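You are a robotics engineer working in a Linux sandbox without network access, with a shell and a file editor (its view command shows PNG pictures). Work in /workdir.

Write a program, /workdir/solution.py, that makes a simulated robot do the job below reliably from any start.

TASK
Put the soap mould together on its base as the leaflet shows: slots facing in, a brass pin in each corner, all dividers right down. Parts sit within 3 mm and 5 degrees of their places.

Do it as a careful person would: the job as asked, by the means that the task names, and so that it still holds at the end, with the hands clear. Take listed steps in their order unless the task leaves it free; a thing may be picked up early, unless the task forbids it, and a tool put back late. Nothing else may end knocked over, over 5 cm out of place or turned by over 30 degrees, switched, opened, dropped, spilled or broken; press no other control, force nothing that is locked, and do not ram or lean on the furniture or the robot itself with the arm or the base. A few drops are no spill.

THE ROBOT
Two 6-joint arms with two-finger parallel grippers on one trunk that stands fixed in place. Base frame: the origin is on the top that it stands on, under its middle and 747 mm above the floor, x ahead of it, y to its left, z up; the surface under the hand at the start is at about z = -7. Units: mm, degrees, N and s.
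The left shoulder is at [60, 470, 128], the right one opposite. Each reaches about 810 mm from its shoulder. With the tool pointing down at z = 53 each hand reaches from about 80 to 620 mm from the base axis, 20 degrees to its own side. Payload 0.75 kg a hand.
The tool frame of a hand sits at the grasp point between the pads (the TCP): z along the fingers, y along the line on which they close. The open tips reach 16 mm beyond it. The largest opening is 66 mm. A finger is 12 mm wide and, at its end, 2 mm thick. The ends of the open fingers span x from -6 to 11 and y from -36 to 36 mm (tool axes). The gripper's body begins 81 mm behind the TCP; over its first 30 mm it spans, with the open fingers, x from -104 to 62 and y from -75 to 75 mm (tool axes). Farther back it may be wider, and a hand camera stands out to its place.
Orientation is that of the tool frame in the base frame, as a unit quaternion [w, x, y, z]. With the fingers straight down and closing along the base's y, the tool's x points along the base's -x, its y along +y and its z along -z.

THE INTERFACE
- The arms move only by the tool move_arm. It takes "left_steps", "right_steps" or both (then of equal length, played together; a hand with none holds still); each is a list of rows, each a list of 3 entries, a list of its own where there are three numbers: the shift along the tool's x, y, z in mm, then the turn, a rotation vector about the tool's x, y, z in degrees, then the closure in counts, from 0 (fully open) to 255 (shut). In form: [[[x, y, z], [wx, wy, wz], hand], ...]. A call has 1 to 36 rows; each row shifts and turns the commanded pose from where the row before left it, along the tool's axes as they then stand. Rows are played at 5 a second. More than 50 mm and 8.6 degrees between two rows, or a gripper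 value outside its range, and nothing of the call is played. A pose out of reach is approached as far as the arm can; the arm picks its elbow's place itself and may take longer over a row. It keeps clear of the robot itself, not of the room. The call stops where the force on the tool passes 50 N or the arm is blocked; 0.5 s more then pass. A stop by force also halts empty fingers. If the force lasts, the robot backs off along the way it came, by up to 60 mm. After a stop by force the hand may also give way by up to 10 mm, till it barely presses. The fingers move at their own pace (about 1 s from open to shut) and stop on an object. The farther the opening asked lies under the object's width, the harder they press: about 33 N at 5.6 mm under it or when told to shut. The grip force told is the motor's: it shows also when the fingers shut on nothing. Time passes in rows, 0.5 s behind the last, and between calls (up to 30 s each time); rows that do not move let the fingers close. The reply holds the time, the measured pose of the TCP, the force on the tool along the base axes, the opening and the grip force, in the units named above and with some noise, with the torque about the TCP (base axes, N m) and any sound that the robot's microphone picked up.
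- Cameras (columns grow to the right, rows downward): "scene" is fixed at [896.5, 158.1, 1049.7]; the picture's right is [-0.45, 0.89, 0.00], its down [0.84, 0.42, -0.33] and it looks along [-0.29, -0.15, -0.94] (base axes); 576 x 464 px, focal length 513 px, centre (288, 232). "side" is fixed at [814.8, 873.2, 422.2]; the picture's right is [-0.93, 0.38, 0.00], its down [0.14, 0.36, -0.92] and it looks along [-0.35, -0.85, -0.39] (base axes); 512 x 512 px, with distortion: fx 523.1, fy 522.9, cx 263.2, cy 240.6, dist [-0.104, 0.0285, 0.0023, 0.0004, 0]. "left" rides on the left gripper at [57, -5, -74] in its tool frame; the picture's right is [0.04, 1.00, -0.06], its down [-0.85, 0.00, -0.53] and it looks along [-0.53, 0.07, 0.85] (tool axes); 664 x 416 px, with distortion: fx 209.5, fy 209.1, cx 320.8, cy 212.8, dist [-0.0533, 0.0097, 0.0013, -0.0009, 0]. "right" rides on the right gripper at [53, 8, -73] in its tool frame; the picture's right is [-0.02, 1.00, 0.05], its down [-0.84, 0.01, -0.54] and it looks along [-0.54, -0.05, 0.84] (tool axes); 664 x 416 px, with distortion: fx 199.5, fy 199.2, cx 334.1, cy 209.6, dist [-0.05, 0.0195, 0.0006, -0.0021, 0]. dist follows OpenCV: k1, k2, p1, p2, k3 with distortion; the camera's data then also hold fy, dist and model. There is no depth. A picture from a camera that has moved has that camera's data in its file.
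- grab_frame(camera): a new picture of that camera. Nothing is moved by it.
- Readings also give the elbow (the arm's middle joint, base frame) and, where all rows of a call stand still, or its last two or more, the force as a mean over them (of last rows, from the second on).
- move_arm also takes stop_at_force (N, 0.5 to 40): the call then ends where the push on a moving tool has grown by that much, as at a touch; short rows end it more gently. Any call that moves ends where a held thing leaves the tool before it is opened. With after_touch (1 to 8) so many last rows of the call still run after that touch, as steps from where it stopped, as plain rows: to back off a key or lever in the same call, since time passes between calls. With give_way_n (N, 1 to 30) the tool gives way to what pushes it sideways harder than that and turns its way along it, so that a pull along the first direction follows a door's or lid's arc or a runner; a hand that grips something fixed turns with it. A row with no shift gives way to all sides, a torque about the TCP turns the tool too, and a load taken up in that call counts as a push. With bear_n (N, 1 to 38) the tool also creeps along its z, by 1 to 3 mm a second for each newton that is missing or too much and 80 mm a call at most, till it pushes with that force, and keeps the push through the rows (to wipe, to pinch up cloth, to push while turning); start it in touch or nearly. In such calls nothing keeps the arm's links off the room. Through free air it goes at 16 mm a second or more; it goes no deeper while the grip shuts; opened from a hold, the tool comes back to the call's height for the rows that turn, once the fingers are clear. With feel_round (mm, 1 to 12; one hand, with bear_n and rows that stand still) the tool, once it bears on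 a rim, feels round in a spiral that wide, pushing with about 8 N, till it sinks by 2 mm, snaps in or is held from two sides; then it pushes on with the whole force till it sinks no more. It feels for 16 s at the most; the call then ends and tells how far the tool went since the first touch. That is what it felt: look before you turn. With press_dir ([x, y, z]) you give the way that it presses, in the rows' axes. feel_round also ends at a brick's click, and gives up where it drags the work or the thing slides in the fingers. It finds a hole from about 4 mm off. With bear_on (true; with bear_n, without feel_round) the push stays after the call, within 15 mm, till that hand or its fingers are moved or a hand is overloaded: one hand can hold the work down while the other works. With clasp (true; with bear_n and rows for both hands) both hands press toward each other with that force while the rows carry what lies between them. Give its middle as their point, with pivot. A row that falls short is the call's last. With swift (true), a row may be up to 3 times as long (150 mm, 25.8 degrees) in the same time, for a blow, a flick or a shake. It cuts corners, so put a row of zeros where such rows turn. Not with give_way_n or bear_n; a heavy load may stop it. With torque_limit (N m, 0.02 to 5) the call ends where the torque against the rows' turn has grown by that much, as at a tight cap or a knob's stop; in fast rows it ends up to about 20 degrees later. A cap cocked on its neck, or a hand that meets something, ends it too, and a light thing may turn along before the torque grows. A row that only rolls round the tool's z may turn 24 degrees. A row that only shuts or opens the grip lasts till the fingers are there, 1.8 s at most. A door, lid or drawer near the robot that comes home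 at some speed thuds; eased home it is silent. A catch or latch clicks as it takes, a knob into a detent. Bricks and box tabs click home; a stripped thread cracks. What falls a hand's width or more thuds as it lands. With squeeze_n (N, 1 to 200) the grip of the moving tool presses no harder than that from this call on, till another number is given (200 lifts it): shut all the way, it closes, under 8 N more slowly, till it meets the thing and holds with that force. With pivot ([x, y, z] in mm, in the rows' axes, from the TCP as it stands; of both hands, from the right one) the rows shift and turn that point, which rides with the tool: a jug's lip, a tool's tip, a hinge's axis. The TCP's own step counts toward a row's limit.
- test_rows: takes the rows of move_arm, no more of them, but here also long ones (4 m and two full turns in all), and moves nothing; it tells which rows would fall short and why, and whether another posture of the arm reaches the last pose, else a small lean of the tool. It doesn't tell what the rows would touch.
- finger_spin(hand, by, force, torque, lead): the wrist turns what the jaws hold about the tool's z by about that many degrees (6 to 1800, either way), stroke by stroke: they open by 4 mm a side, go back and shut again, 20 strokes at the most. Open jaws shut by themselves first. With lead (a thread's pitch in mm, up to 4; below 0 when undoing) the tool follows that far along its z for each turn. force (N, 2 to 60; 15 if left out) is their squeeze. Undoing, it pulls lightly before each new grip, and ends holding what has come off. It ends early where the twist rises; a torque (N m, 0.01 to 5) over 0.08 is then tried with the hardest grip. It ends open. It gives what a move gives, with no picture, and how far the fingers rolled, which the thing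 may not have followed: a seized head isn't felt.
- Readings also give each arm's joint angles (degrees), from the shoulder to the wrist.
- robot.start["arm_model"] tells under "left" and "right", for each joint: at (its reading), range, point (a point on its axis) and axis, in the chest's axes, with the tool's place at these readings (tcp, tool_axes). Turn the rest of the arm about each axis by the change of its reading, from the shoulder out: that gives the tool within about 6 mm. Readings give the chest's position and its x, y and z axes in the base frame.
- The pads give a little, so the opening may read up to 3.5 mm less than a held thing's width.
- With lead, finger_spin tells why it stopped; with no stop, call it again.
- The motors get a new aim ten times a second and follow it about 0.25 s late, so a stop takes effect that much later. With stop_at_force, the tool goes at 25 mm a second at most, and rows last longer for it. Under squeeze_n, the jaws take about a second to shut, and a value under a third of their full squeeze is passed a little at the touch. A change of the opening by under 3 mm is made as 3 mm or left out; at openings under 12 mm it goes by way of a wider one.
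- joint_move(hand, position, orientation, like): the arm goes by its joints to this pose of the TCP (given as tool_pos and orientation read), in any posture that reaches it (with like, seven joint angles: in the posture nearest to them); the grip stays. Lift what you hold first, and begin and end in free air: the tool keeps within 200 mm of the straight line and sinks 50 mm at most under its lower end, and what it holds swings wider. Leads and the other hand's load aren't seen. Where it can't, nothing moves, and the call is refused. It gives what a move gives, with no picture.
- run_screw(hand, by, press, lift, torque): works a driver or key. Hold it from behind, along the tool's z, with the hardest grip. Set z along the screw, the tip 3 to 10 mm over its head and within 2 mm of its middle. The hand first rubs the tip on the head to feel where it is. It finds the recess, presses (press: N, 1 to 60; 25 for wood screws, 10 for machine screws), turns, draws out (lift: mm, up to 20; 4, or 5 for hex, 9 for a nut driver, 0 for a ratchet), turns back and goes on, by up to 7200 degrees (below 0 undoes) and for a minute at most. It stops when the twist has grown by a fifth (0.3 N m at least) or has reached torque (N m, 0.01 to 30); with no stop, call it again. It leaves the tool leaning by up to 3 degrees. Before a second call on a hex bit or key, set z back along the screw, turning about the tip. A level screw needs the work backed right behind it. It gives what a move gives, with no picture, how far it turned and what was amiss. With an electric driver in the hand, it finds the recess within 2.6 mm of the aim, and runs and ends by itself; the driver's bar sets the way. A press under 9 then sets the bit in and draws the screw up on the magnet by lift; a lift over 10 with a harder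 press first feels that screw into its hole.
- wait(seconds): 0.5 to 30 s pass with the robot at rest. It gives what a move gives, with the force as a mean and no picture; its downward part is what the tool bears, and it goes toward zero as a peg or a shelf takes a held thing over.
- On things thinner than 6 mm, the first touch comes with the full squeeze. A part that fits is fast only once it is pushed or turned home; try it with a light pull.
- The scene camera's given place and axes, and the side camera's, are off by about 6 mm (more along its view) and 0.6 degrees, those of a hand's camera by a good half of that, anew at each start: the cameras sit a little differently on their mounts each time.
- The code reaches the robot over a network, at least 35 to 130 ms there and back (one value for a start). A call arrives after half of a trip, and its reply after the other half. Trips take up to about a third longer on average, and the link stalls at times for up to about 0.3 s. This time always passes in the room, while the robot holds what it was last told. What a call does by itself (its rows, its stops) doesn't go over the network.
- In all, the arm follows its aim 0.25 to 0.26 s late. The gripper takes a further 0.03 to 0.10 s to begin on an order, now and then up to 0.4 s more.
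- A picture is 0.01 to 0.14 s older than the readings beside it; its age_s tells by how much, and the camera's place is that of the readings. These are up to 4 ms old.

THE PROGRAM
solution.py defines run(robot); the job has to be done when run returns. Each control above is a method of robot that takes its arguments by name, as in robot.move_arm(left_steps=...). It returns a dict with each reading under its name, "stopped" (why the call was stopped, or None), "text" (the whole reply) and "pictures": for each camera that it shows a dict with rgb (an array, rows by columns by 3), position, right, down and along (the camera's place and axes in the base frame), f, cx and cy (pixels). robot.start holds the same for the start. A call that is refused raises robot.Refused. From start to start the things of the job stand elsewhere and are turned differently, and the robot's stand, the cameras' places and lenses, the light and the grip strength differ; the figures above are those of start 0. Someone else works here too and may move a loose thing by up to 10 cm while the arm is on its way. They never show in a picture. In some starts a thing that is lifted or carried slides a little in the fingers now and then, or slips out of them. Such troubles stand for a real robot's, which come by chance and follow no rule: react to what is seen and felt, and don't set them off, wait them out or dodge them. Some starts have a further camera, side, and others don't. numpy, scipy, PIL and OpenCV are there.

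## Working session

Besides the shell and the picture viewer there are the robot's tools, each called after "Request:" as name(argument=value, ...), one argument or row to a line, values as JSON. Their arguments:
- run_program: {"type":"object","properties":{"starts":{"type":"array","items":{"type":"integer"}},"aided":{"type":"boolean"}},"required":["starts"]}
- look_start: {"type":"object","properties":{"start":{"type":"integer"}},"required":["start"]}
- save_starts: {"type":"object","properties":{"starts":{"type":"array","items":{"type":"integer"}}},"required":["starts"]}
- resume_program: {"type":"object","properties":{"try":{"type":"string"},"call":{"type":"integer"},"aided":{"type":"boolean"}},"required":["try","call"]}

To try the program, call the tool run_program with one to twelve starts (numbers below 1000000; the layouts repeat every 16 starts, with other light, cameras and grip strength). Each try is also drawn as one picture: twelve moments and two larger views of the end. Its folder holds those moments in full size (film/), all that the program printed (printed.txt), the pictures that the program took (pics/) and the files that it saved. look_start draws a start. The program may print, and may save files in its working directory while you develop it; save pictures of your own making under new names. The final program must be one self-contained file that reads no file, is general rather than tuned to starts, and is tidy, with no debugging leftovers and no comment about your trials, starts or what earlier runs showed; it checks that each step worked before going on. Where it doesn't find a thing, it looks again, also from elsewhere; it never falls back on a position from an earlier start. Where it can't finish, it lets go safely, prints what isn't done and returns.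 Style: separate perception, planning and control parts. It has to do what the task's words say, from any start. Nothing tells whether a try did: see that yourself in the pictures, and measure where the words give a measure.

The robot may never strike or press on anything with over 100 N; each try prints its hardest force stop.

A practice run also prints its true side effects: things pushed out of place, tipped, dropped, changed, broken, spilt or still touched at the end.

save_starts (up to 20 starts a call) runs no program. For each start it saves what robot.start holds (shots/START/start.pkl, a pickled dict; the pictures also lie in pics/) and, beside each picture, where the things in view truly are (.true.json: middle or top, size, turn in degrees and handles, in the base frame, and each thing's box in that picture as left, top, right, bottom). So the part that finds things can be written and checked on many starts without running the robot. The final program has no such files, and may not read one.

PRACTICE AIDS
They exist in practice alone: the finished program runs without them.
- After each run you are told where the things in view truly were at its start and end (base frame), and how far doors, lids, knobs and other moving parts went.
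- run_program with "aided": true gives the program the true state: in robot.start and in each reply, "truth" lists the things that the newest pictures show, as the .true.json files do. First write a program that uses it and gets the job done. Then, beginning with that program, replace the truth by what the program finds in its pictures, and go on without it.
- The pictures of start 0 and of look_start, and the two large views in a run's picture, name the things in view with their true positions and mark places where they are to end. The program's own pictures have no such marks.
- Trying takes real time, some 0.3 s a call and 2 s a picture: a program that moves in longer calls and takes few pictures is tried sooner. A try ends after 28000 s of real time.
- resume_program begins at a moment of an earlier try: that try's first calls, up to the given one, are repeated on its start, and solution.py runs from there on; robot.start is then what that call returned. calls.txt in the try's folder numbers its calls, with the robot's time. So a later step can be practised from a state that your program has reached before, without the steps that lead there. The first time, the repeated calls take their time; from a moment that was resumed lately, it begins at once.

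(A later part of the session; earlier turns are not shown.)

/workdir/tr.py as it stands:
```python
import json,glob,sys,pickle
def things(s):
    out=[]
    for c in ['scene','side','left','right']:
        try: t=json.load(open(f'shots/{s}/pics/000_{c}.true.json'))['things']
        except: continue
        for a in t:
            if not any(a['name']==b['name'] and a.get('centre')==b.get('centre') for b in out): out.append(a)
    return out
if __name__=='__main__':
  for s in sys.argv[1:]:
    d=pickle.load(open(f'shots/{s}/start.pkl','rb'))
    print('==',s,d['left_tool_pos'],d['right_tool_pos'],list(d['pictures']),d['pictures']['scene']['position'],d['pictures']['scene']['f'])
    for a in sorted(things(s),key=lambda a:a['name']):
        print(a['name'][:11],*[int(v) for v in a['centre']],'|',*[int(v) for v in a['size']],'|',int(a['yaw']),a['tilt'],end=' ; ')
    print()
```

View /workdir/v/a.png

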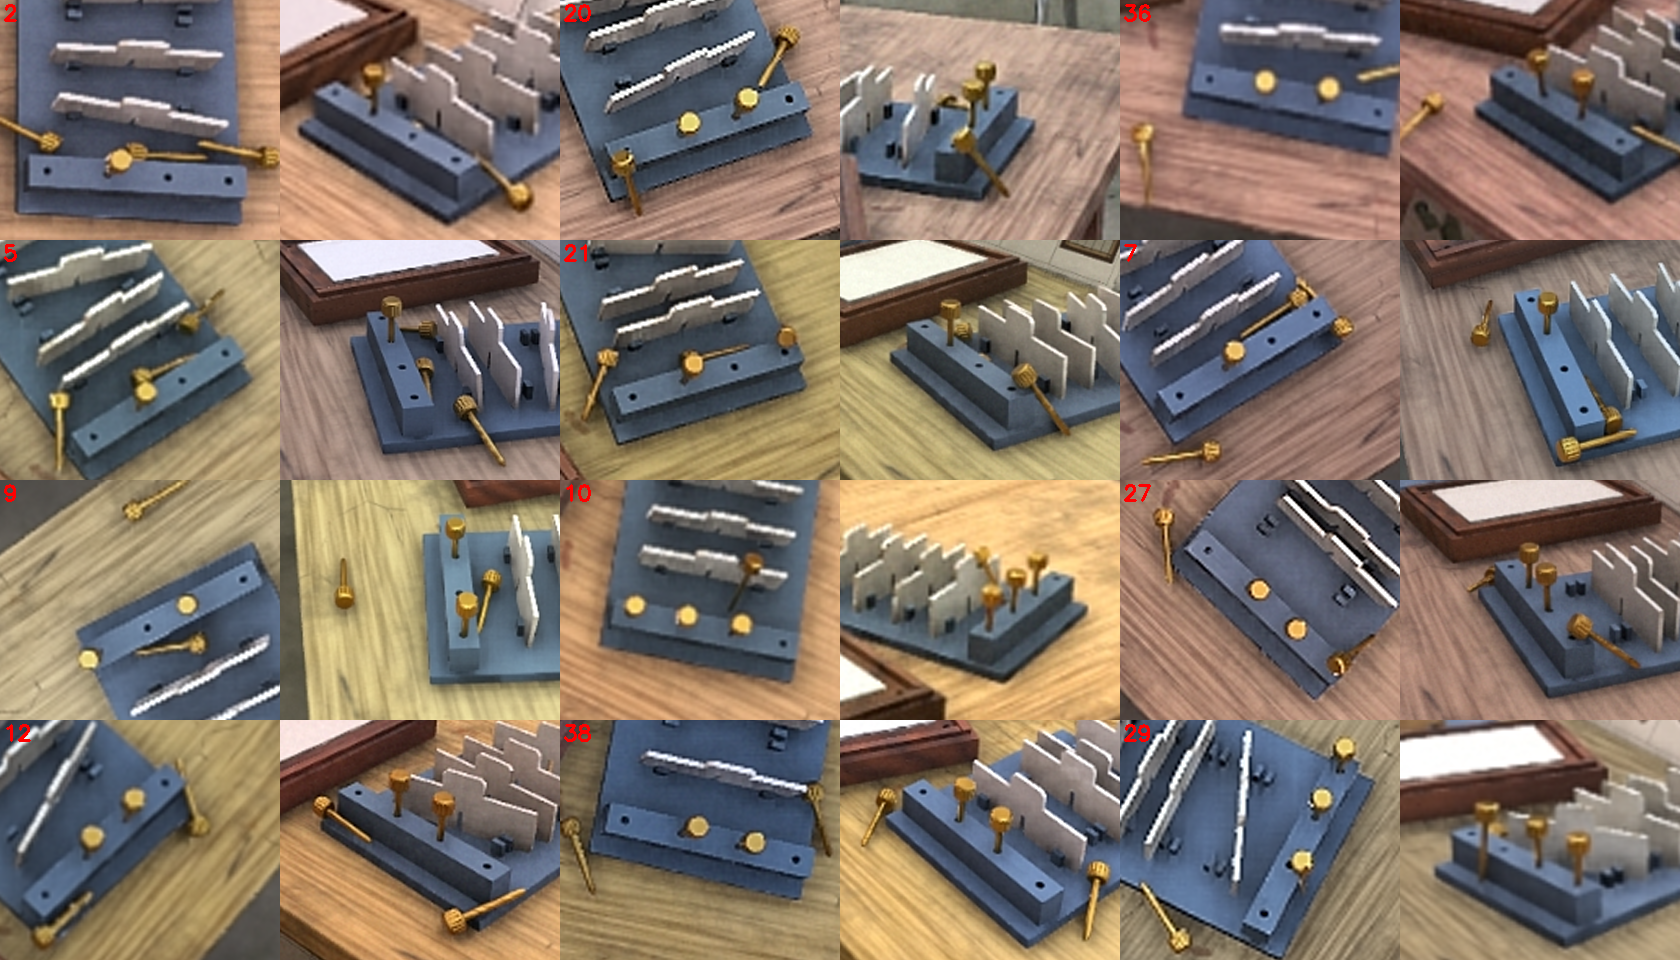

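```bash
cd /workdir && ls -la . src dev && cat src/a_geometry.py
```

```text
.:
total 56
drwxr-xr-x  9 agent agent 4096 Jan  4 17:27 .
drwxr-xr-x 22 root  root  4096 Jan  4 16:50 ..
-rw-r--r--  1 agent agent  588 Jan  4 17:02 crop.py
drwxr-xr-x  3 agent agent 4096 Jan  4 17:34 dev
-rw-r--r--  1 agent agent  617 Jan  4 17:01 mont.py
drwxr-xr-x  2 agent agent 4096 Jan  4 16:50 pics
drwxr-xr-x  9 agent agent 4096 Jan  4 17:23 runs
drwxr-xr-x 55 agent agent 4096 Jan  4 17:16 shots
-rw-r--r--  1 agent agent 2456 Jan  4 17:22 solution.py
drwxr-xr-x  2 agent agent 4096 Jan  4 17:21 src
drwxr-xr-x  3 agent agent 4096 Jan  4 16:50 start0
-rw-r--r--  1 agent agent  790 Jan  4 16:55 tr.py
drwxr-xr-x  2 agent agent 4096 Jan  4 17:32 v

dev:
total 60
drwxr-xr-x 3 agent agent 4096 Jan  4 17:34 .
drwxr-xr-x 9 agent agent 4096 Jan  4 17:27 ..
drwxr-xr-x 2 agent agent 4096 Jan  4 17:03 __pycache__
-rw-r--r-- 1 agent agent  788 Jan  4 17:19 colstats.py
-rw-r--r-- 1 agent agent 1379 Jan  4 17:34 fitctl.py
-rw-r--r-- 1 agent agent 2772 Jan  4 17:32 fitfinger.py
-rw-r--r-- 1 agent agent 1940 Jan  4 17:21 fitgeo.py
-rw-r--r-- 1 agent agent 3493 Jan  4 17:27 fitgeo2.py
-rw-r--r-- 1 agent agent 2097 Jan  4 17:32 fitkin.py
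-rw-r--r-- 1 agent agent 2144 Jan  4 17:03 kin.py
-rw-r--r-- 1 agent agent  990 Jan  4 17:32 ortho.py
-rw-r--r-- 1 agent agent  692 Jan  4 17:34 pincases.py
-rw-r--r-- 1 agent agent 1089 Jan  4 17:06 plot.py
-rw-r--r-- 1 agent agent 2780 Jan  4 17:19 pshapes.py
-rw-r--r-- 1 agent agent  898 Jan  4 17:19 truth.py

src:
total 32
drwxr-xr-x 2 agent agent  4096 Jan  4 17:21 .
drwxr-xr-x 9 agent agent  4096 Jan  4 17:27 ..
-rw-r--r-- 1 agent agent  7139 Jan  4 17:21 a_geometry.py
-rw-r--r-- 1 agent agent 15295 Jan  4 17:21 c_vision.py
"""Assembles the soap mould: long walls, short walls, corner pins, long divider, cross dividers.

The file has five parts: geometry and part models, perception, planning, control and the job itself.
Lengths are in mm and angles in degrees.
"""
import itertools
from dataclasses import dataclass
from functools import cached_property

import cv2
import numpy as np
from scipy.optimize import least_squares
from scipy.spatial.transform import Rotation

# ======================================================================================================
# Geometry
# ======================================================================================================

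UP = np.array([0.0, 0.0, 1.0])


def unit(v):
    v = np.asarray(v, float)
    return v / (np.linalg.norm(v, axis=-1, keepdims=True) + 1e-12)


def frame(rotation=None, origin=(0, 0, 0)):
    pose = np.eye(4)
    if rotation is not None:
        pose[:3, :3] = rotation
    pose[:3, 3] = origin
    return pose


def shift(x=0.0, y=0.0, z=0.0):
    return frame(None, (x, y, z))


def turn(axis, degrees):
    """A rotation about the x, y or z axis."""
    i, j = {'x': (1, 2), 'y': (2, 0), 'z': (0, 1)}[axis]
    c, s = np.cos(np.radians(degrees)), np.sin(np.radians(degrees))
    pose = np.eye(4)
    pose[i, i], pose[i, j], pose[j, i], pose[j, j] = c, -s, s, c
    return pose


def inverse(pose):
    return np.linalg.inv(pose)


def apply(pose, points):
    return np.asarray(points, float) @ pose[:3, :3].T + pose[:3, 3]


def from_twist(twist):
    return frame(cv2.Rodrigues(np.radians(np.asarray(twist[3:], float)))[0], twist[:3])


def to_twist(pose):
    return np.r_[pose[:3, 3], Rotation.from_matrix(pose[:3, :3]).as_rotvec(degrees=True)]


def angle_between(a, b):
    return np.degrees(np.arccos(np.clip(np.sum(unit(a) * unit(b), axis=-1), -1, 1)))


def wrap(degrees, period=360.0):
    return (degrees + period / 2) % period - period / 2


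def heading(pose):
    return np.degrees(np.arctan2(pose[1, 0], pose[0, 0]))


def align(a, b):
    """The smallest rotation that takes direction a to direction b."""
    return from_twist(np.r_[0, 0, 0, unit(np.cross(a, b)) * angle_between(a, b)])


WOOD, WHITE, BLUE, RED, BRASS, HOLE, BLACK, TABLE = range(8)


class Solid:
    """A convex body between two outlines with equally many corners."""

    def __init__(self, lower, upper, material):
        lower, upper = np.asarray(lower, float), np.asarray(upper, float)
        n = len(lower)
        self.material = material
        self.corners = np.vstack([lower, upper])
        faces = [[i, (i + 1) % n, (i + 1) % n + n, i + n] for i in range(n)]
        faces += [list(range(n)), list(range(n, 2 * n))]
        middle = self.corners.mean(0)
        planes = []
        for face in faces:
            p = self.corners[face] - self.corners[face].mean(0)
            normal = unit(np.cross(p, np.roll(p, -1, 0)).sum(0))
            normal *= np.sign(normal @ (self.corners[face[0]] - middle))
            planes.append(np.r_[normal, normal @ self.corners[face[0]]])
        self.planes = np.array(planes)
        links = [link for i in range(n) for link in (
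            (i, (i + 1) % n, i, n), (i + n, (i + 1) % n + n, i, n + 1), (i, i + n, i, (i - 1) % n))]
        self.edges = np.array([[self.corners[a], self.corners[b], self.planes[f, :3], self.planes[g, :3]]
                               for a, b, f, g in links])


def prism(outline, axis, low, high, material):
    """An outline drawn out along an axis; its coordinates are the two other axes, in order."""
    k = 'xyz'.index(axis)
    outline = np.asarray(outline, float)
    return Solid(np.insert(outline, k, low, 1), np.insert(outline, k, high, 1), material)


def box(x, y, z, material):
    return prism([(x[0], y[0]), (x[1], y[0]), (x[1], y[1]), (x[0], y[1])], 'z', z[0], z[1], material)


def cone(x, y, z, radii, material, sides=16):
    a = np.arange(sides) * 2 * np.pi / sides
    rings = [np.c_[x + r * np.cos(a), y + r * np.sin(a), np.full(sides, h)] for r, h in zip(radii, z)]
    return Solid(rings[0], rings[1], material)


class Shape:
    """A union of convex solids."""

    def __init__(self, solids, scale=1.0):
        self.solids = [s.corners * scale for s in solids]
        self.planes = np.vstack([s.planes for s in solids]) * [1, 1, 1, scale]
        counts = [len(s.planes) for s in solids]
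        self.first = np.cumsum([0] + counts[:-1])
        self.owner = np.repeat(np.arange(len(solids)), counts)
        self.materials = np.array([s.material for s in solids])
        self.edges = np.vstack([s.edges for s in solids]) * np.array([scale, scale, 1, 1])[:, None]
        self.corners = np.vstack(self.solids)
        self.low, self.high = self.corners.min(0), self.corners.max(0)
        self.centre = (self.low + self.high) / 2

    @cached_property
    def edge_points(self):
        """Points on the real edges (no seams), with their tangents and the normals on both sides."""
        start, end, first, second = self.edges.transpose(1, 0, 2)
        counts = np.ceil(np.linalg.norm(end - start, axis=1) / 1.5).astype(int)
        edge = np.repeat(np.arange(len(counts)), counts)
        tangents = (end - start)[edge] / counts[edge, None]
        points = start[edge] + tangents * (np.concatenate([np.arange(n) for n in counts]) + 0.5)[:, None]
        first, second = first[edge], second[edge]
        cosine = (first * second).sum(1, keepdims=True)
        beside = [points + 0.02 * a - 0.04 * unit(b - cosine * a) for a, b in ((first, second), (second, first))]
        a, b, beyond = (self.distance(p) < 0 for p in beside + [points + 0.02 * (first + second)])
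        real = ~(a | b) | ((a ^ b) & beyond)
        return points[real], tangents[real], first[real], second[real]

    def cast(self, origin, rays):
        """Which rays hit the shape, and their depth, material and face normal there."""
        with np.errstate(divide='ignore', invalid='ignore'):
            a, b = (self.low - origin) / rays, (self.high - origin) / rays
            leave = np.maximum(a, b).min(1)
            near = np.flatnonzero((np.minimum(a, b).max(1) <= leave) & (leave > 0))
            if not len(near):
                return near, np.zeros(0), near, np.zeros((0, 3))
            slope = self.planes[:, :3] @ rays[near].T
            t = (self.planes[:, 3] - self.planes[:, :3] @ origin)[:, None] / slope
        entering = np.where(slope < 0, t, -np.inf)
        enter = np.maximum.reduceat(entering, self.first)
        leave = np.minimum.reduceat(np.where(slope >= 0, t, np.inf), self.first)
        enter[~((enter < leave) & (enter > 0))] = np.inf
        solid, depth = enter.argmin(0), enter.min(0)
        face = np.where(self.owner[:, None] == solid, entering, -np.inf).argmax(0)
        hit = np.isfinite(depth)
        return near[hit], depth[hit], self.materials[solid[hit]], self.planes[face[hit], :3]

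    def distance(self, points):
        """A lower bound on each point's distance from the shape; negative inside."""
        gaps = self.planes[:, :3] @ points.T - self.planes[:, 3:]
        return np.maximum.reduceat(gaps, self.first).min(0)
```

```bash
cd /workdir && cat src/c_vision.py && cat dev/kin.py && cat dev/pshapes.py && cat v/P.json && cat dev/truth.py
```

```text
# ======================================================================================================
# Perception: fitting the models' edges to pictures
# ======================================================================================================

# Typical colour of each material: on a face that looks up, and on a side.
PALETTE = np.array([[(226, 186, 135), (140, 105, 68)], [(238, 236, 236), (165, 162, 160)],
                    [(78, 104, 136), (44, 58, 76)], [(120, 72, 64), (70, 38, 32)],
                    [(215, 160, 52), (140, 100, 30)], [(42, 32, 26), (42, 32, 26)],
                    [(42, 40, 40), (42, 40, 40)], [(185, 155, 110), (185, 155, 110)]], np.float32)


def tone(rgb):
    """Log brightness and two log colour ratios: steps in them do not depend on exposure or cast."""
    log = np.log(np.asarray(rgb, np.float32) + 14)
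    return log @ np.array([[1 / 3, 1.8, 0], [1 / 3, -1.8, -1.5], [1 / 3, 0, 1.5]], np.float32)


def likeness(step, expected):
    """How well a tone step across an edge agrees with the expected one, from 0 to 1."""
    size = np.sqrt((expected ** 2).sum(-1)) + 1e-3
    along = (step * expected).sum(-1) / size
    across = np.maximum((step ** 2).sum(-1) - along ** 2, 0)
    strength = np.clip(along / (0.08 + 0.5 * size), 0, 1)
    return strength ** 2 * np.exp(-across / (2 * (0.06 + 0.42 * np.abs(along)) ** 2))


def lookup(image, pixels):
    flat = np.ascontiguousarray(pixels, np.float32).reshape(len(pixels), -1, 2)
    found = cv2.remap(image, flat, None, cv2.INTER_LINEAR, borderMode=cv2.BORDER_REPLICATE)
    return found.reshape(pixels.shape[:-1] + image.shape[2:])


class Node:
    """Something with a pose, which may ride on another node and may have a shape."""

    def __init__(self, kind, pose, shape=None, parent=None):
        self.kind, self.shape, self.parent = kind, shape, parent
        self.pose = pose

    @property
    def pose(self):
        return self.local if self.parent is None else self.parent.pose @ self.local

    @pose.setter
    def pose(self, pose):
        self.local = pose if self.parent is None else inverse(self.parent.pose) @ pose

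    @property
    def centre(self):
        return self.pose[:3, 3] if self.shape is None else apply(self.pose, self.shape.centre)

    def ride_on(self, parent):
        pose = self.pose
        self.parent = parent
        self.pose = pose

    def follows(self, other):
        return self is other or (self.parent is not None and self.parent.follows(other))


class Freedom:
    """How far a node may be from where it is believed to be: six spreads, in a frame of choice."""

    def __init__(self, node, spread, axes=None):
        self.node, self.spread = node, np.array(spread, float)
        axes = frame(node.pose[:3, :3], node.centre) if axes is None else axes
        self.offset = inverse(node.pose) @ axes
        self.start = node.local
        self.twist = np.zeros(6)

    def set(self, twist):
        self.twist = twist
        self.node.local = self.start @ self.offset @ from_twist(twist) @ inverse(self.offset)

    def motion(self, points):
        """How the points move with each of the six freedoms."""
        axes = self.node.pose @ self.offset
        directions = axes[:3, :3].T
        swing = np.cross(directions[None], (points - axes[:3, 3])[:, None]) * np.pi / 180
        return np.concatenate([np.broadcast_to(directions, swing.shape), swing], 1)


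def camera_pose(picture):
    axes = np.array([picture['right'], picture['down'], picture['along']], float).T
    return frame(Rotation.from_matrix(axes).as_matrix(), picture['position'])


class View:
    """A picture, its lens and the node of its camera."""

    def __init__(self, picture, camera):
        self.camera = camera
        self.rgb = cv2.GaussianBlur(np.asarray(picture['rgb'], np.float32), (0, 0), 0.6)
        self.tone = tone(self.rgb)
        self.size = np.array(self.rgb.shape[1::-1])
        self.focal = np.array([picture['f'], picture.get('fy', picture['f'])])
        self.middle = np.array([picture['cx'], picture['cy']]) - 0.5
        self.lens = np.array(picture.get('dist', np.zeros(5)), float)
        self.blind = np.zeros(self.rgb.shape[:2], np.uint8)

    def distort(self, flat):
        k1, k2, p1, p2, k3 = self.lens
        x, y = flat[..., 0], flat[..., 1]
        r = np.minimum(x * x + y * y, 5.0)
        gain = 1 + r * (k1 + r * (k2 + r * k3))
        return np.stack([x * gain + 2 * p1 * x * y + p2 * (r + 2 * x * x),
                         y * gain + 2 * p2 * x * y + p1 * (r + 2 * y * y)], -1) * self.focal + self.middle

    def project(self, points):
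        local = apply(inverse(self.camera.pose), points)
        flat = np.clip(local[..., :2] / np.maximum(local[..., 2:], 1e-3), -5, 5)
        return self.distort(flat)

    def rays(self, pixels):
        flat = (pixels - self.middle) / self.focal
        for _ in range(8):
            flat = flat + (pixels - self.distort(flat)) / self.focal * 0.8
        return unit(np.c_[flat, np.ones(len(flat))] @ self.camera.pose[:3, :3].T)

    def on_level(self, pixels, height):
        rays = self.rays(np.asarray(pixels, float))
        return self.eye + rays * (height - self.eye[2]) / np.minimum(rays[:, 2:], -1e-3)

    def sees(self, pixels):
        inside = ((pixels > 3) & (pixels < self.size - 4)).all(-1)
        index = np.clip(pixels, 0, self.size - 1).astype(int)
        return inside & (self.blind[index[..., 1], index[..., 0]] == 0)

    @property
    def eye(self):
        return self.camera.pose[:3, 3]


def cast(bodies, eye, rays):
    """Depth, body index, material and face normal of what each ray meets first."""
    depth, index = np.full(len(rays), np.inf), np.full(len(rays), -1)
    material, normal = np.full(len(rays), TABLE), np.tile(UP, (len(rays), 1))
    for k, body in enumerate(bodies):
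        pose = body.pose
        hit, t, stuff, face = body.shape.cast(apply(inverse(pose), eye), rays @ pose[:3, :3])
        nearer = t < depth[hit]
        hit = hit[nearer]
        depth[hit], index[hit], material[hit] = t[nearer], k, stuff[nearer]
        normal[hit] = face[nearer] @ pose[:3, :3].T
    return depth, index, material, normal


def palette_in(view, bodies):
    """The materials' tones at this picture's exposure, with the table's taken from the picture."""
    grid = np.mgrid[8:view.size[0]:16, 8:view.size[1]:16].reshape(2, -1).T.astype(float)
    grid = grid[view.sees(grid)]
    _, _, material, normal = cast(bodies, view.eye, view.rays(grid))
    seen = lookup(view.rgb, grid)
    known = np.isin(material, (BLUE, RED, WOOD)) & (normal[:, 2] > 0.6)
    gain = np.median(seen[known].sum(1) / PALETTE[material[known], 0].sum(1)) if known.sum() > 10 else 1.0
    colours = np.minimum(PALETTE * np.clip(gain, 0.6, 1.8), 255)
    ground = view.on_level(grid, 0)
    table = (material == TABLE) & (np.abs(ground[:, 0] - 490) < 190) & (np.abs(ground[:, 1]) < 650)
    if table.sum() > 10:
        colours[TABLE] = 0.9 * np.median(seen[table], 0)
    return tone(colours)


class Outline:
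    """Points on the bodies' visible edges in one view, with the tone step expected across each."""

    def __init__(self, view, bodies, wanted=None, spacing=4.0):
        self.view, self.bodies = view, bodies
        found = [self._sample(view, body, k, spacing) for k, body in enumerate(bodies)
                 if wanted is None or body in wanted]
        points, tangents, owner = (np.concatenate(a) for a in zip(*found))
        sight = points - view.eye
        distance = np.linalg.norm(sight, axis=1)
        side = unit(np.cross(sight, tangents)) * distance[:, None] / view.focal[0]
        rays = unit(np.concatenate([sight + k * side for k in (-1.2, 1.2, -0.1, 0.1)]))
        depth, index, material, normal = (a.reshape((4, len(points)) + a.shape[1:])
                                          for a in cast(bodies, view.eye, rays))
        tones = palette_in(view, bodies)
        lit = np.clip(normal[..., 2:], 0, 1)
        shade = tones[material, 0] * lit + tones[material, 1] * (1 - lit)
        step = shade[1] - shade[0]
        size = np.linalg.norm(step, axis=1)
        keep = (depth[2:].min(0) > distance - 2.5) & (index[2:] == owner).any(0) & (size > 0.12)
        keep &= ((shade[3] - shade[2]) * step).sum(1) > 0.5 * size ** 2
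        self.points, self.side, self.owner = points[keep], side[keep], owner[keep]
        self.step = step[keep].astype(np.float32)
        self.poses = [body.pose for body in bodies]

    @staticmethod
    def _sample(view, body, index, spacing):
        points, tangents, first, second = body.shape.edge_points
        pose = body.pose
        sight = apply(inverse(pose), view.eye) - points
        a, b = (sight * first).sum(1) > 0, (sight * second).sum(1) > 0
        shown = (a ^ b) | (a & ((first * second).sum(1) < 0.85))
        points, tangents = apply(pose, points[shown]), tangents[shown] @ pose[:3, :3].T
        pixels = view.project(points)
        length = np.linalg.norm(view.project(points + tangents) - pixels, axis=1) * view.sees(pixels)
        chosen = np.diff(np.floor(np.cumsum(length) / spacing), prepend=0) > 0
        return points[chosen], tangents[chosen], np.full(chosen.sum(), index)

    def __len__(self):
        return len(self.points)

    def of(self, body):
        return self.owner == self.bodies.index(body)

    def update(self):
        """Follows the bodies' present poses; gives the points' pixels and the edges' normals there."""
        for k, body in enumerate(self.bodies):
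            mine, pose = self.owner == k, body.pose
            self.points[mine] = apply(pose @ inverse(self.poses[k]), self.points[mine])
            self.poses[k] = pose
        pixels = self.view.project(self.points)
        along = np.cross(self.side, unit(self.points - self.view.eye))
        tangent = unit(self.view.project(self.points + along) - pixels)
        return pixels, np.c_[-tangent[:, 1], tangent[:, 0]]

    def flow(self, freedom):
        """Pixels that each point moves for a unit of each of the six freedoms."""
        moved = np.array([body.follows(freedom.node) for body in self.bodies], float)[self.owner]
        moved -= self.view.camera.follows(freedom.node)
        flow, mine = np.zeros((len(self), 6, 2)), moved != 0
        points = self.points[mine][:, None]
        nudged = points + 0.01 * freedom.motion(self.points[mine]) * moved[mine, None, None]
        flow[mine] = 100 * (self.view.project(nudged) - self.view.project(points))
        return flow

    def candidates(self, reach):
        """For each point, offsets along its normal where the picture has an edge, and their merit."""
        pixels, normals = self.update()
        offsets = np.arange(-reach - 2, reach + 2.1, 0.5)
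        line = pixels[:, None] + offsets[:, None] * normals[:, None]
        tangent = (normals[:, ::-1] * [1, -1])[:, None]
        profile = sum(lookup(self.view.rgb, line + k * tangent) for k in (-1, 0, 1)) / 3
        tones = tone(profile)
        merit = likeness(tones[:, 7:-1] - tones[:, 1:-7], self.step[:, None])
        slope = np.linalg.norm(profile[:, 2:] - profile[:, :-2], axis=2)
        before, here, after = slope[:, 2:-4], slope[:, 3:-3], slope[:, 4:-2]
        peak = (here >= before) & (here > after) & (here > 3)
        fine = 0.25 * (before - after) / np.minimum(before - 2 * here + after, -1e-6)
        return offsets[4:-4] + np.where(peak, fine, 0), merit * peak, normals

    def support(self):
        """For each point, how well the picture shows an edge right there."""
        if not len(self):
            return np.zeros(0)
        offsets, merit, _ = self.candidates(2)
        return (np.minimum(merit * 2.5, 1) * np.exp(-(offsets / 1.5) ** 4)).max(1)


def search(outlines, freedom, reach=24, tries=1500):
    """Coarse search, within `reach` pixels, for the pose of one node that suits the pictures best."""
    rng = np.random.default_rng(0)
    cell, half = max(1.0, reach / 16), min(16, int(reach))
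    size = 2 * half + 1
    grid = np.mgrid[-half:half + 1, -half:half + 1].reshape(2, -1).T[:, ::-1] * cell
    patches, flows = [], []
    for outline in outlines:
        pixels, normals = outline.update()
        flow = outline.flow(freedom)
        mine = rng.permutation(np.flatnonzero(flow.any((1, 2))))[:360 // len(outlines)]
        if len(mine):
            spots, probe = pixels[mine, None] + grid, normals[mine, None] * (0.5 + cell * 0.7)
            step = lookup(outline.view.tone, spots + probe) - lookup(outline.view.tone, spots - probe)
            patches.append(likeness(step, outline.step[mine, None]).reshape(-1, size, size))
            flows.append(flow[mine] / cell)
    if not patches:
        return
    patches, flow = np.concatenate(patches), np.concatenate(flows).astype(np.float32)
    patches[:, [0, -1]] = patches[:, :, [0, -1]] = 0
    first = np.arange(len(flow)) * size * size
    trials = rng.normal(size=(tries, 6)) * freedom.spread
    for blur, shrink in ((2.5, 0.35), (1.6, 0.18), (1.0, 0.1), (0.6, 0.05), (0.5, 0.0)):
        trials[0] = freedom.twist
        smooth = cv2.GaussianBlur(patches.reshape(-1, size), (0, 0), blur).ravel() * (0.6 + blur * 0.7)
        moves = np.tensordot((trials - freedom.twist).astype(np.float32), flow, (1, 1))
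        cells = np.clip(moves + half + 0.5, 0, size - 1).astype(np.int32)
        score = smooth[first + cells[..., 1] * size + cells[..., 0]].mean(1)
        score -= 0.003 * ((trials / freedom.spread) ** 2).sum(1)
        best = trials[np.argsort(-score)[:20]]
        jitter = rng.normal(size=(400, 6)) * np.where(rng.random((400, 6)) < 0.1, 1.0, shrink)
        trials = np.vstack([best[:1], best, np.repeat(best, 20, 0) + jitter * freedom.spread])
    freedom.set(best[0])


def refine(outlines, freedoms, widths=(2.5, 1.8, 1.2, 0.9, 0.7)):
    """Robust least squares on the edges; gives the spreads that remain for each freedom."""
    spread = np.concatenate([f.spread for f in freedoms])
    information = np.diag(spread ** -2)
    for width in widths:
        twist = np.concatenate([f.twist for f in freedoms])
        rows = []
        for outline in filter(len, outlines):
            offsets, merit, normals = outline.candidates(np.ceil(2.5 * width))
            slopes = np.hstack([np.einsum('nkc,nc->nk', outline.flow(f), normals) for f in freedoms])
            contrast = np.clip(np.linalg.norm(outline.step, axis=1) / 0.8, 0.2, 1)
            rows.append((offsets, merit, slopes, contrast))
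        if not rows:
            break
        offsets, merit, slopes, contrast = (np.concatenate(a) for a in zip(*rows))
        change = np.zeros(len(spread))
        for _ in range(4):
            vote = merit * np.exp(-0.5 * ((offsets - (slopes @ change)[:, None]) / width) ** 2)
            pick = np.arange(len(vote)), vote.argmax(1)
            weight = contrast * vote[pick] / (vote[pick] + 0.15) / (1 + width ** 2)
            information = (slopes.T * weight) @ slopes + np.diag(spread ** -2)
            change = np.linalg.solve(information, slopes.T @ (weight * offsets[pick]) - twist / spread ** 2)
        for freedom, value in zip(freedoms, (twist + change).reshape(-1, 6)):
            freedom.set(value)
    return np.sqrt(np.diag(np.linalg.inv(information))).reshape(-1, 6)

import numpy as np
from scipy.spatial.transform import Rotation as Ro
L1,L2,L3=305.94,300.0,199.7; OFF=np.arctan2(60,300)
def Rz(a): c,s=np.cos(a),np.sin(a); return np.array([[c,-s,0],[s,c,0],[0,0,1]])
def Ry(a): c,s=np.cos(a),np.sin(a); return np.array([[c,0,s],[0,1,0],[-s,0,c]])
def Rx(a): c,s=np.cos(a),np.sin(a); return np.array([[1,0,0],[0,c,-s],[0,s,c]])
SH={'left':np.array([60,470,127.9]),'right':np.array([60,-470,127.9])}
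SG={'left':np.array([-1,1,1,-1,1,-1.]),'right':np.ones(6)}
def fk(h,q):
    q=np.radians(q); A=Rz(q[0]); e=SH[h]+A@Ry(q[1]+OFF)[:,2]*L1; F=A@Ry(q[1]+q[2]); w=e+F[:,2]*L2
    R=F@Rz(q[3])@Ry(q[4])@Rz(q[5]); T=np.eye(4); T[:3,:3]=R; T[:3,3]=w+R[:,2]*L3; return T
def ik(h,T):
    w=T[:3,3]-T[:3,2]*L3-SH[h]; q1=np.arctan2(w[1],w[0]); d=np.linalg.norm(w)
    b=np.arccos(np.clip((d*d-L1*L1-L2*L2)/(2*L1*L2),-1,1)); a=np.arctan2(np.hypot(w[0],w[1]),w[2])-np.arctan2(L2*np.sin(b),L1+L2*np.cos(b))
    q2=a-OFF; q3=b+OFF; M=(Rz(q1)@Ry(q2+q3)).T@T[:3,:3]
    return np.degrees([q1,q2,q3,np.arctan2(M[1,2],M[0,2]),np.arccos(M[2,2]),np.arctan2(M[2,1],-M[2,0])])
def pose(r,h):
    q=r[h+'_orientation']; T=np.eye(4); T[:3,:3]=Ro.from_quat([q[1],q[2],q[3],q[0]]).as_matrix(); T[:3,3]=r[h+'_tool_pos']; return T
def jread(r,h): return np.delete(np.array(r[h+'_joint angles']),2)*SG[h]
def jac(h,q):
    T=fk(h,q); J=np.zeros((6,6))
    for i in range(6):
        d=np.array(q,float); d[i]+=1e-4; U=fk(h,d); J[:3,i]=(U[:3,3]-T[:3,3])/1e-4; J[3:,i]=Ro.from_matrix(U[:3,:3]@T[:3,:3].T).as_rotvec(degrees=True)/1e-4
    return J
def joints(r,h):
    q=jread(r,h); T=pose(r,h); U=fk(h,q); J=jac(h,q)
    e=np.r_[T[:3,3]-U[:3,3],Ro.from_matrix(T[:3,:3]@U[:3,:3].T).as_rotvec(degrees=True)]
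    W=1/np.array([.06]*3+[.04]*3)
    return q+np.linalg.lstsq(np.vstack([J*W[:,None],np.eye(6)/.03]),np.r_[e*W,np.zeros(6)],rcond=None)[0]
def down(x,y,z,yaw=0,pitch=0):
    T=np.eye(4); T[:3,:3]=Rz(np.radians(yaw))@Ry(np.radians(-pitch))@np.diag([-1,1,-1.]); T[:3,3]=x,y,z; return T
def row(A,B,g):
    D=np.linalg.inv(A)@B
    return [[float(v) for v in D[:3,3]],[float(v) for v in Ro.from_matrix(D[:3,:3]).as_rotvec(degrees=True)],g]
import sys; sys.path.insert(0,'/workdir/src')
from a_geometry import *
P0=dict(Hb=34,rimh=6,rix=130,riy=83,rox=141,roy=94,rc=2,rcz=3,lx=113,ly=66,lh=1,hx=121,hy=74,hrb=3.7,bx=150,by=100,
 wt=8,wh=46,wl=129,wli=113,lug=23,hr=4,sd=4.5,sw=2.6,sm=4.5,sc=4,sp=45.6,sl=82,sli=66,slug=23,whx=121,why=74,
 dl=116.3,dh=41,dt=2,nw=2.6,nm=5,nc=5,nz=20,
 cl=69.3,ch=41,ct=59,tw=20,tc=4,cw=2.6,cz=21,cdt=2,
 pr=3,ptr=1,ptz=6,phz=57,ph=71,phr=9,pc=1.5,
 bt=12,ax=135,ay=115,dx=125,dy=95,k0=85,k1=109,ky=88,kh=28,khx=97,khs=50,khr=3.5)
def shapes(p,s):
    g=type('G',(),p); S={}
    def hole(x,y,z,r): return cone(x,y,(z-1,z+.05),(r,r),HOLE,12)
    so=[box((-g.bx,g.bx),(-g.by,g.by),(-g.Hb,0),RED),box((-g.lx,g.lx),(-g.ly,g.ly),(-1,g.lh),WHITE)]
    for k in (1,-1):
        rim=lambda i,o:[(k*i,0),(k*o,0),(k*o,g.rimh),(k*(i+g.rc),g.rimh),(k*i,g.rimh-g.rcz)]
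        so+=[prism(rim(g.riy,g.roy),'x',-g.rox,g.rox,RED),prism(rim(g.rix,g.rox),'y',-g.riy,g.riy,RED)]
        so+=[hole(k*g.hx,m*g.hy,0,g.hrb) for m in(1,-1)]
    S['base']=so
    def comb(half,slots,z0,z1,w,m,c,y0,y1,mat):
        e=[None]+list(slots)+[None]; out=[]
        for a,b in zip(e,e[1:]):
            L=[(-half,z1),(-half,z0)] if a is None else [(a+m,z1),(a+w,z1-c),(a+w,z0)]
            R=[(half,z0),(half,z1)] if b is None else [(b-w,z0),(b-w,z1-c),(b-m,z1)]
            out.append(prism(L+R,'y',y0,y1,mat))
        return out
    X=g.sp*np.array([-1.5,-.5,.5,1.5])
    S['long wall']=[box((-g.wli,g.wli),(-g.wt,g.wt-g.sd),(0,g.wh),WOOD)]+comb(g.wli,X,0,g.wh,g.sw,g.sm,g.sc,g.wt-g.sd,g.wt,WOOD)+[x for k in(1,-1) for x in(box((k*g.wli,k*g.wl),(-g.wt,g.wt),(0,g.lug),WOOD),hole(k*g.whx,0,g.lug,g.hr))]
    S['short wall']=[box((-g.sli,g.sli),(-g.wt,g.wt-g.sd),(0,g.wh),WOOD)]+comb(g.sli,[0],0,g.wh,g.sw,g.sm,g.sc,g.wt-g.sd,g.wt,WOOD)+[x for k in(1,-1) for x in(box((k*g.sli,k*g.sl),(-g.wt,g.wt),(g.slug,g.wh),WOOD),hole(k*g.why,0,g.wh,g.hr))]
    S['long divider']=[box((-g.dl,g.dl),(-g.dt,g.dt),(0,g.nz),WHITE)]+comb(g.dl,X,g.nz,g.dh,g.nw,g.nm,g.nc,-g.dt,g.dt,WHITE)
    S['cross divider']=[box((k*g.cw,k*g.cl),(-g.cdt,g.cdt),(0,g.cz),WHITE) for k in(1,-1)]+[box((-g.cl,g.cl),(-g.cdt,g.cdt),(g.cz,g.ch),WHITE),prism([(-g.tw,g.ch),(g.tw,g.ch),(g.tw,g.ct-g.tc),(g.tw-g.tc,g.ct),(g.tc-g.tw,g.ct),(-g.tw,g.ct-g.tc)],'y',-g.cdt,g.cdt,WHITE)]
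    S['pin']=[cone(0,0,(0,g.ptz),(g.ptr,g.pr),BRASS),cone(0,0,(g.ptz,g.phz),(g.pr,g.pr),BRASS),cone(0,0,(g.phz,g.ph-g.pc),(g.phr,g.phr),BRASS),cone(0,0,(g.ph-g.pc,g.ph),(g.phr,g.phr-g.pc),BRASS)]
    S['wall board']=[box((-g.ax,g.ax),(-g.ay,g.ay),(-g.bt,0),BLUE)]
    S['pin board']=[box((-g.dx,g.dx),(-g.dy,g.dy),(-g.bt,0),BLUE),box((g.k0,g.k1),(-g.ky,g.ky),(0,g.kh),BLUE)]+[hole(g.khx,g.khs*k,g.kh,g.khr) for k in(-1.5,-.5,.5,1.5)]
    return {k:Shape(v,s) for k,v in S.items()}
{"Hb": 29.410902902326704, "rimh": 7.052045211046429, "rix": 130.1297362921151, "riy": 83.14507761260562, "rox": 140.90287122594995, "roy": 93.83954151320877, "rc": 2.8011063337098268, "rcz": 0.1, "lx": 112.47472148196402, "ly": 65.51845068141783, "lh": 4.877991769271966, "hx": 120.99640393852845, "hy": 73.90058365151158, "hrb": 3.7786296022636003, "bx": 149.82604406636378, "by": 99.94192842033031, "wt": 7.993908743631498, "wh": 45.63099572163255, "wl": 128.89699803140525, "wli": 112.66136389245595, "lug": 22.300061184597293, "hr": 3.6964476866204232, "sd": 3.9609996930546387, "sw": 2.5921442993847092, "sm": 4.499268484622661, "sc": 6.799148273336494, "sp": 45.27266363046898, "sl": 81.87555150443903, "sli": 65.5451766470876, "slug": 23.43573556797257, "whx": 121.09999760840864, "why": 74.01616545499846, "dl": 116.46269220619529, "dh": 40.6078478565791, "dt": 2.1345097572584937, "nw": 2.5844556117435062, "nm": 4.454656143211941, "nc": 4.304696774100144, "nz": 19.490630065595823, "cl": 69.35702314175849, "ch": 40.375431018257544, "ct": 58.32857910072898, "tw": 20.05641587982589, "tc": 4.0475231204539615, "cw": 2.881498213388812, "cz": 20.013959600227835, "cdt": 2.11657796579355, "pr": 2.651095580395763, "ptr": 0.9999999970394178, "ptz": 6.001033499468488, "phz": 57.41859514178815, "ph": 70.79073667709591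, "phr": 9.154571503418099, "pc": 1.5528679962926446, "bt": 10.503405370641076, "ax": 134.64418332687129, "ay": 114.88180149318606, "dx": 124.6772513956389, "dy": 94.65922721217066, "k0": 82.01696274974968, "k1": 108.035235147958, "ky": 89.90995604969606, "kh": 28.729683675074895, "khx": 95.0017663212379, "khs": 49.94876474485233, "khr": 3.7015621915248014}import sys; sys.path.insert(0,'/workdir'); sys.path.insert(0,'/workdir/src')
from a_geometry import *
from tr import things
KIND={'soap mould base':'base','long mould wall':'long wall','short mould wall':'short wall','long divider':'long divider','cross divider':'cross divider','brass corner pin':'pin','divider board':'pin board','mould wall board':'wall board'}
def truth_poses(T,s=None):
    if s is None: s=[a for a in T if a['name']=='soap mould base'][0]['size'][0]/300
    out=[]
    for a in T:
        k=KIND.get(a['name'])
        if not k: continue
        cz={'base':-14,'long wall':23,'short wall':23,'long divider':20.5,'cross divider':29.5,'pin':35.5,'pin board':8,'wall board':1}[k]
        yaw=a['yaw']-(90 if 'board' in k else 0)
        R=turn('z',yaw)
        if k=='pin': R=R@turn('y',a['tilt'])
        out.append((k,shift(*a['centre'])@R@shift(0,0,-cz*s)))
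    return s,out
```

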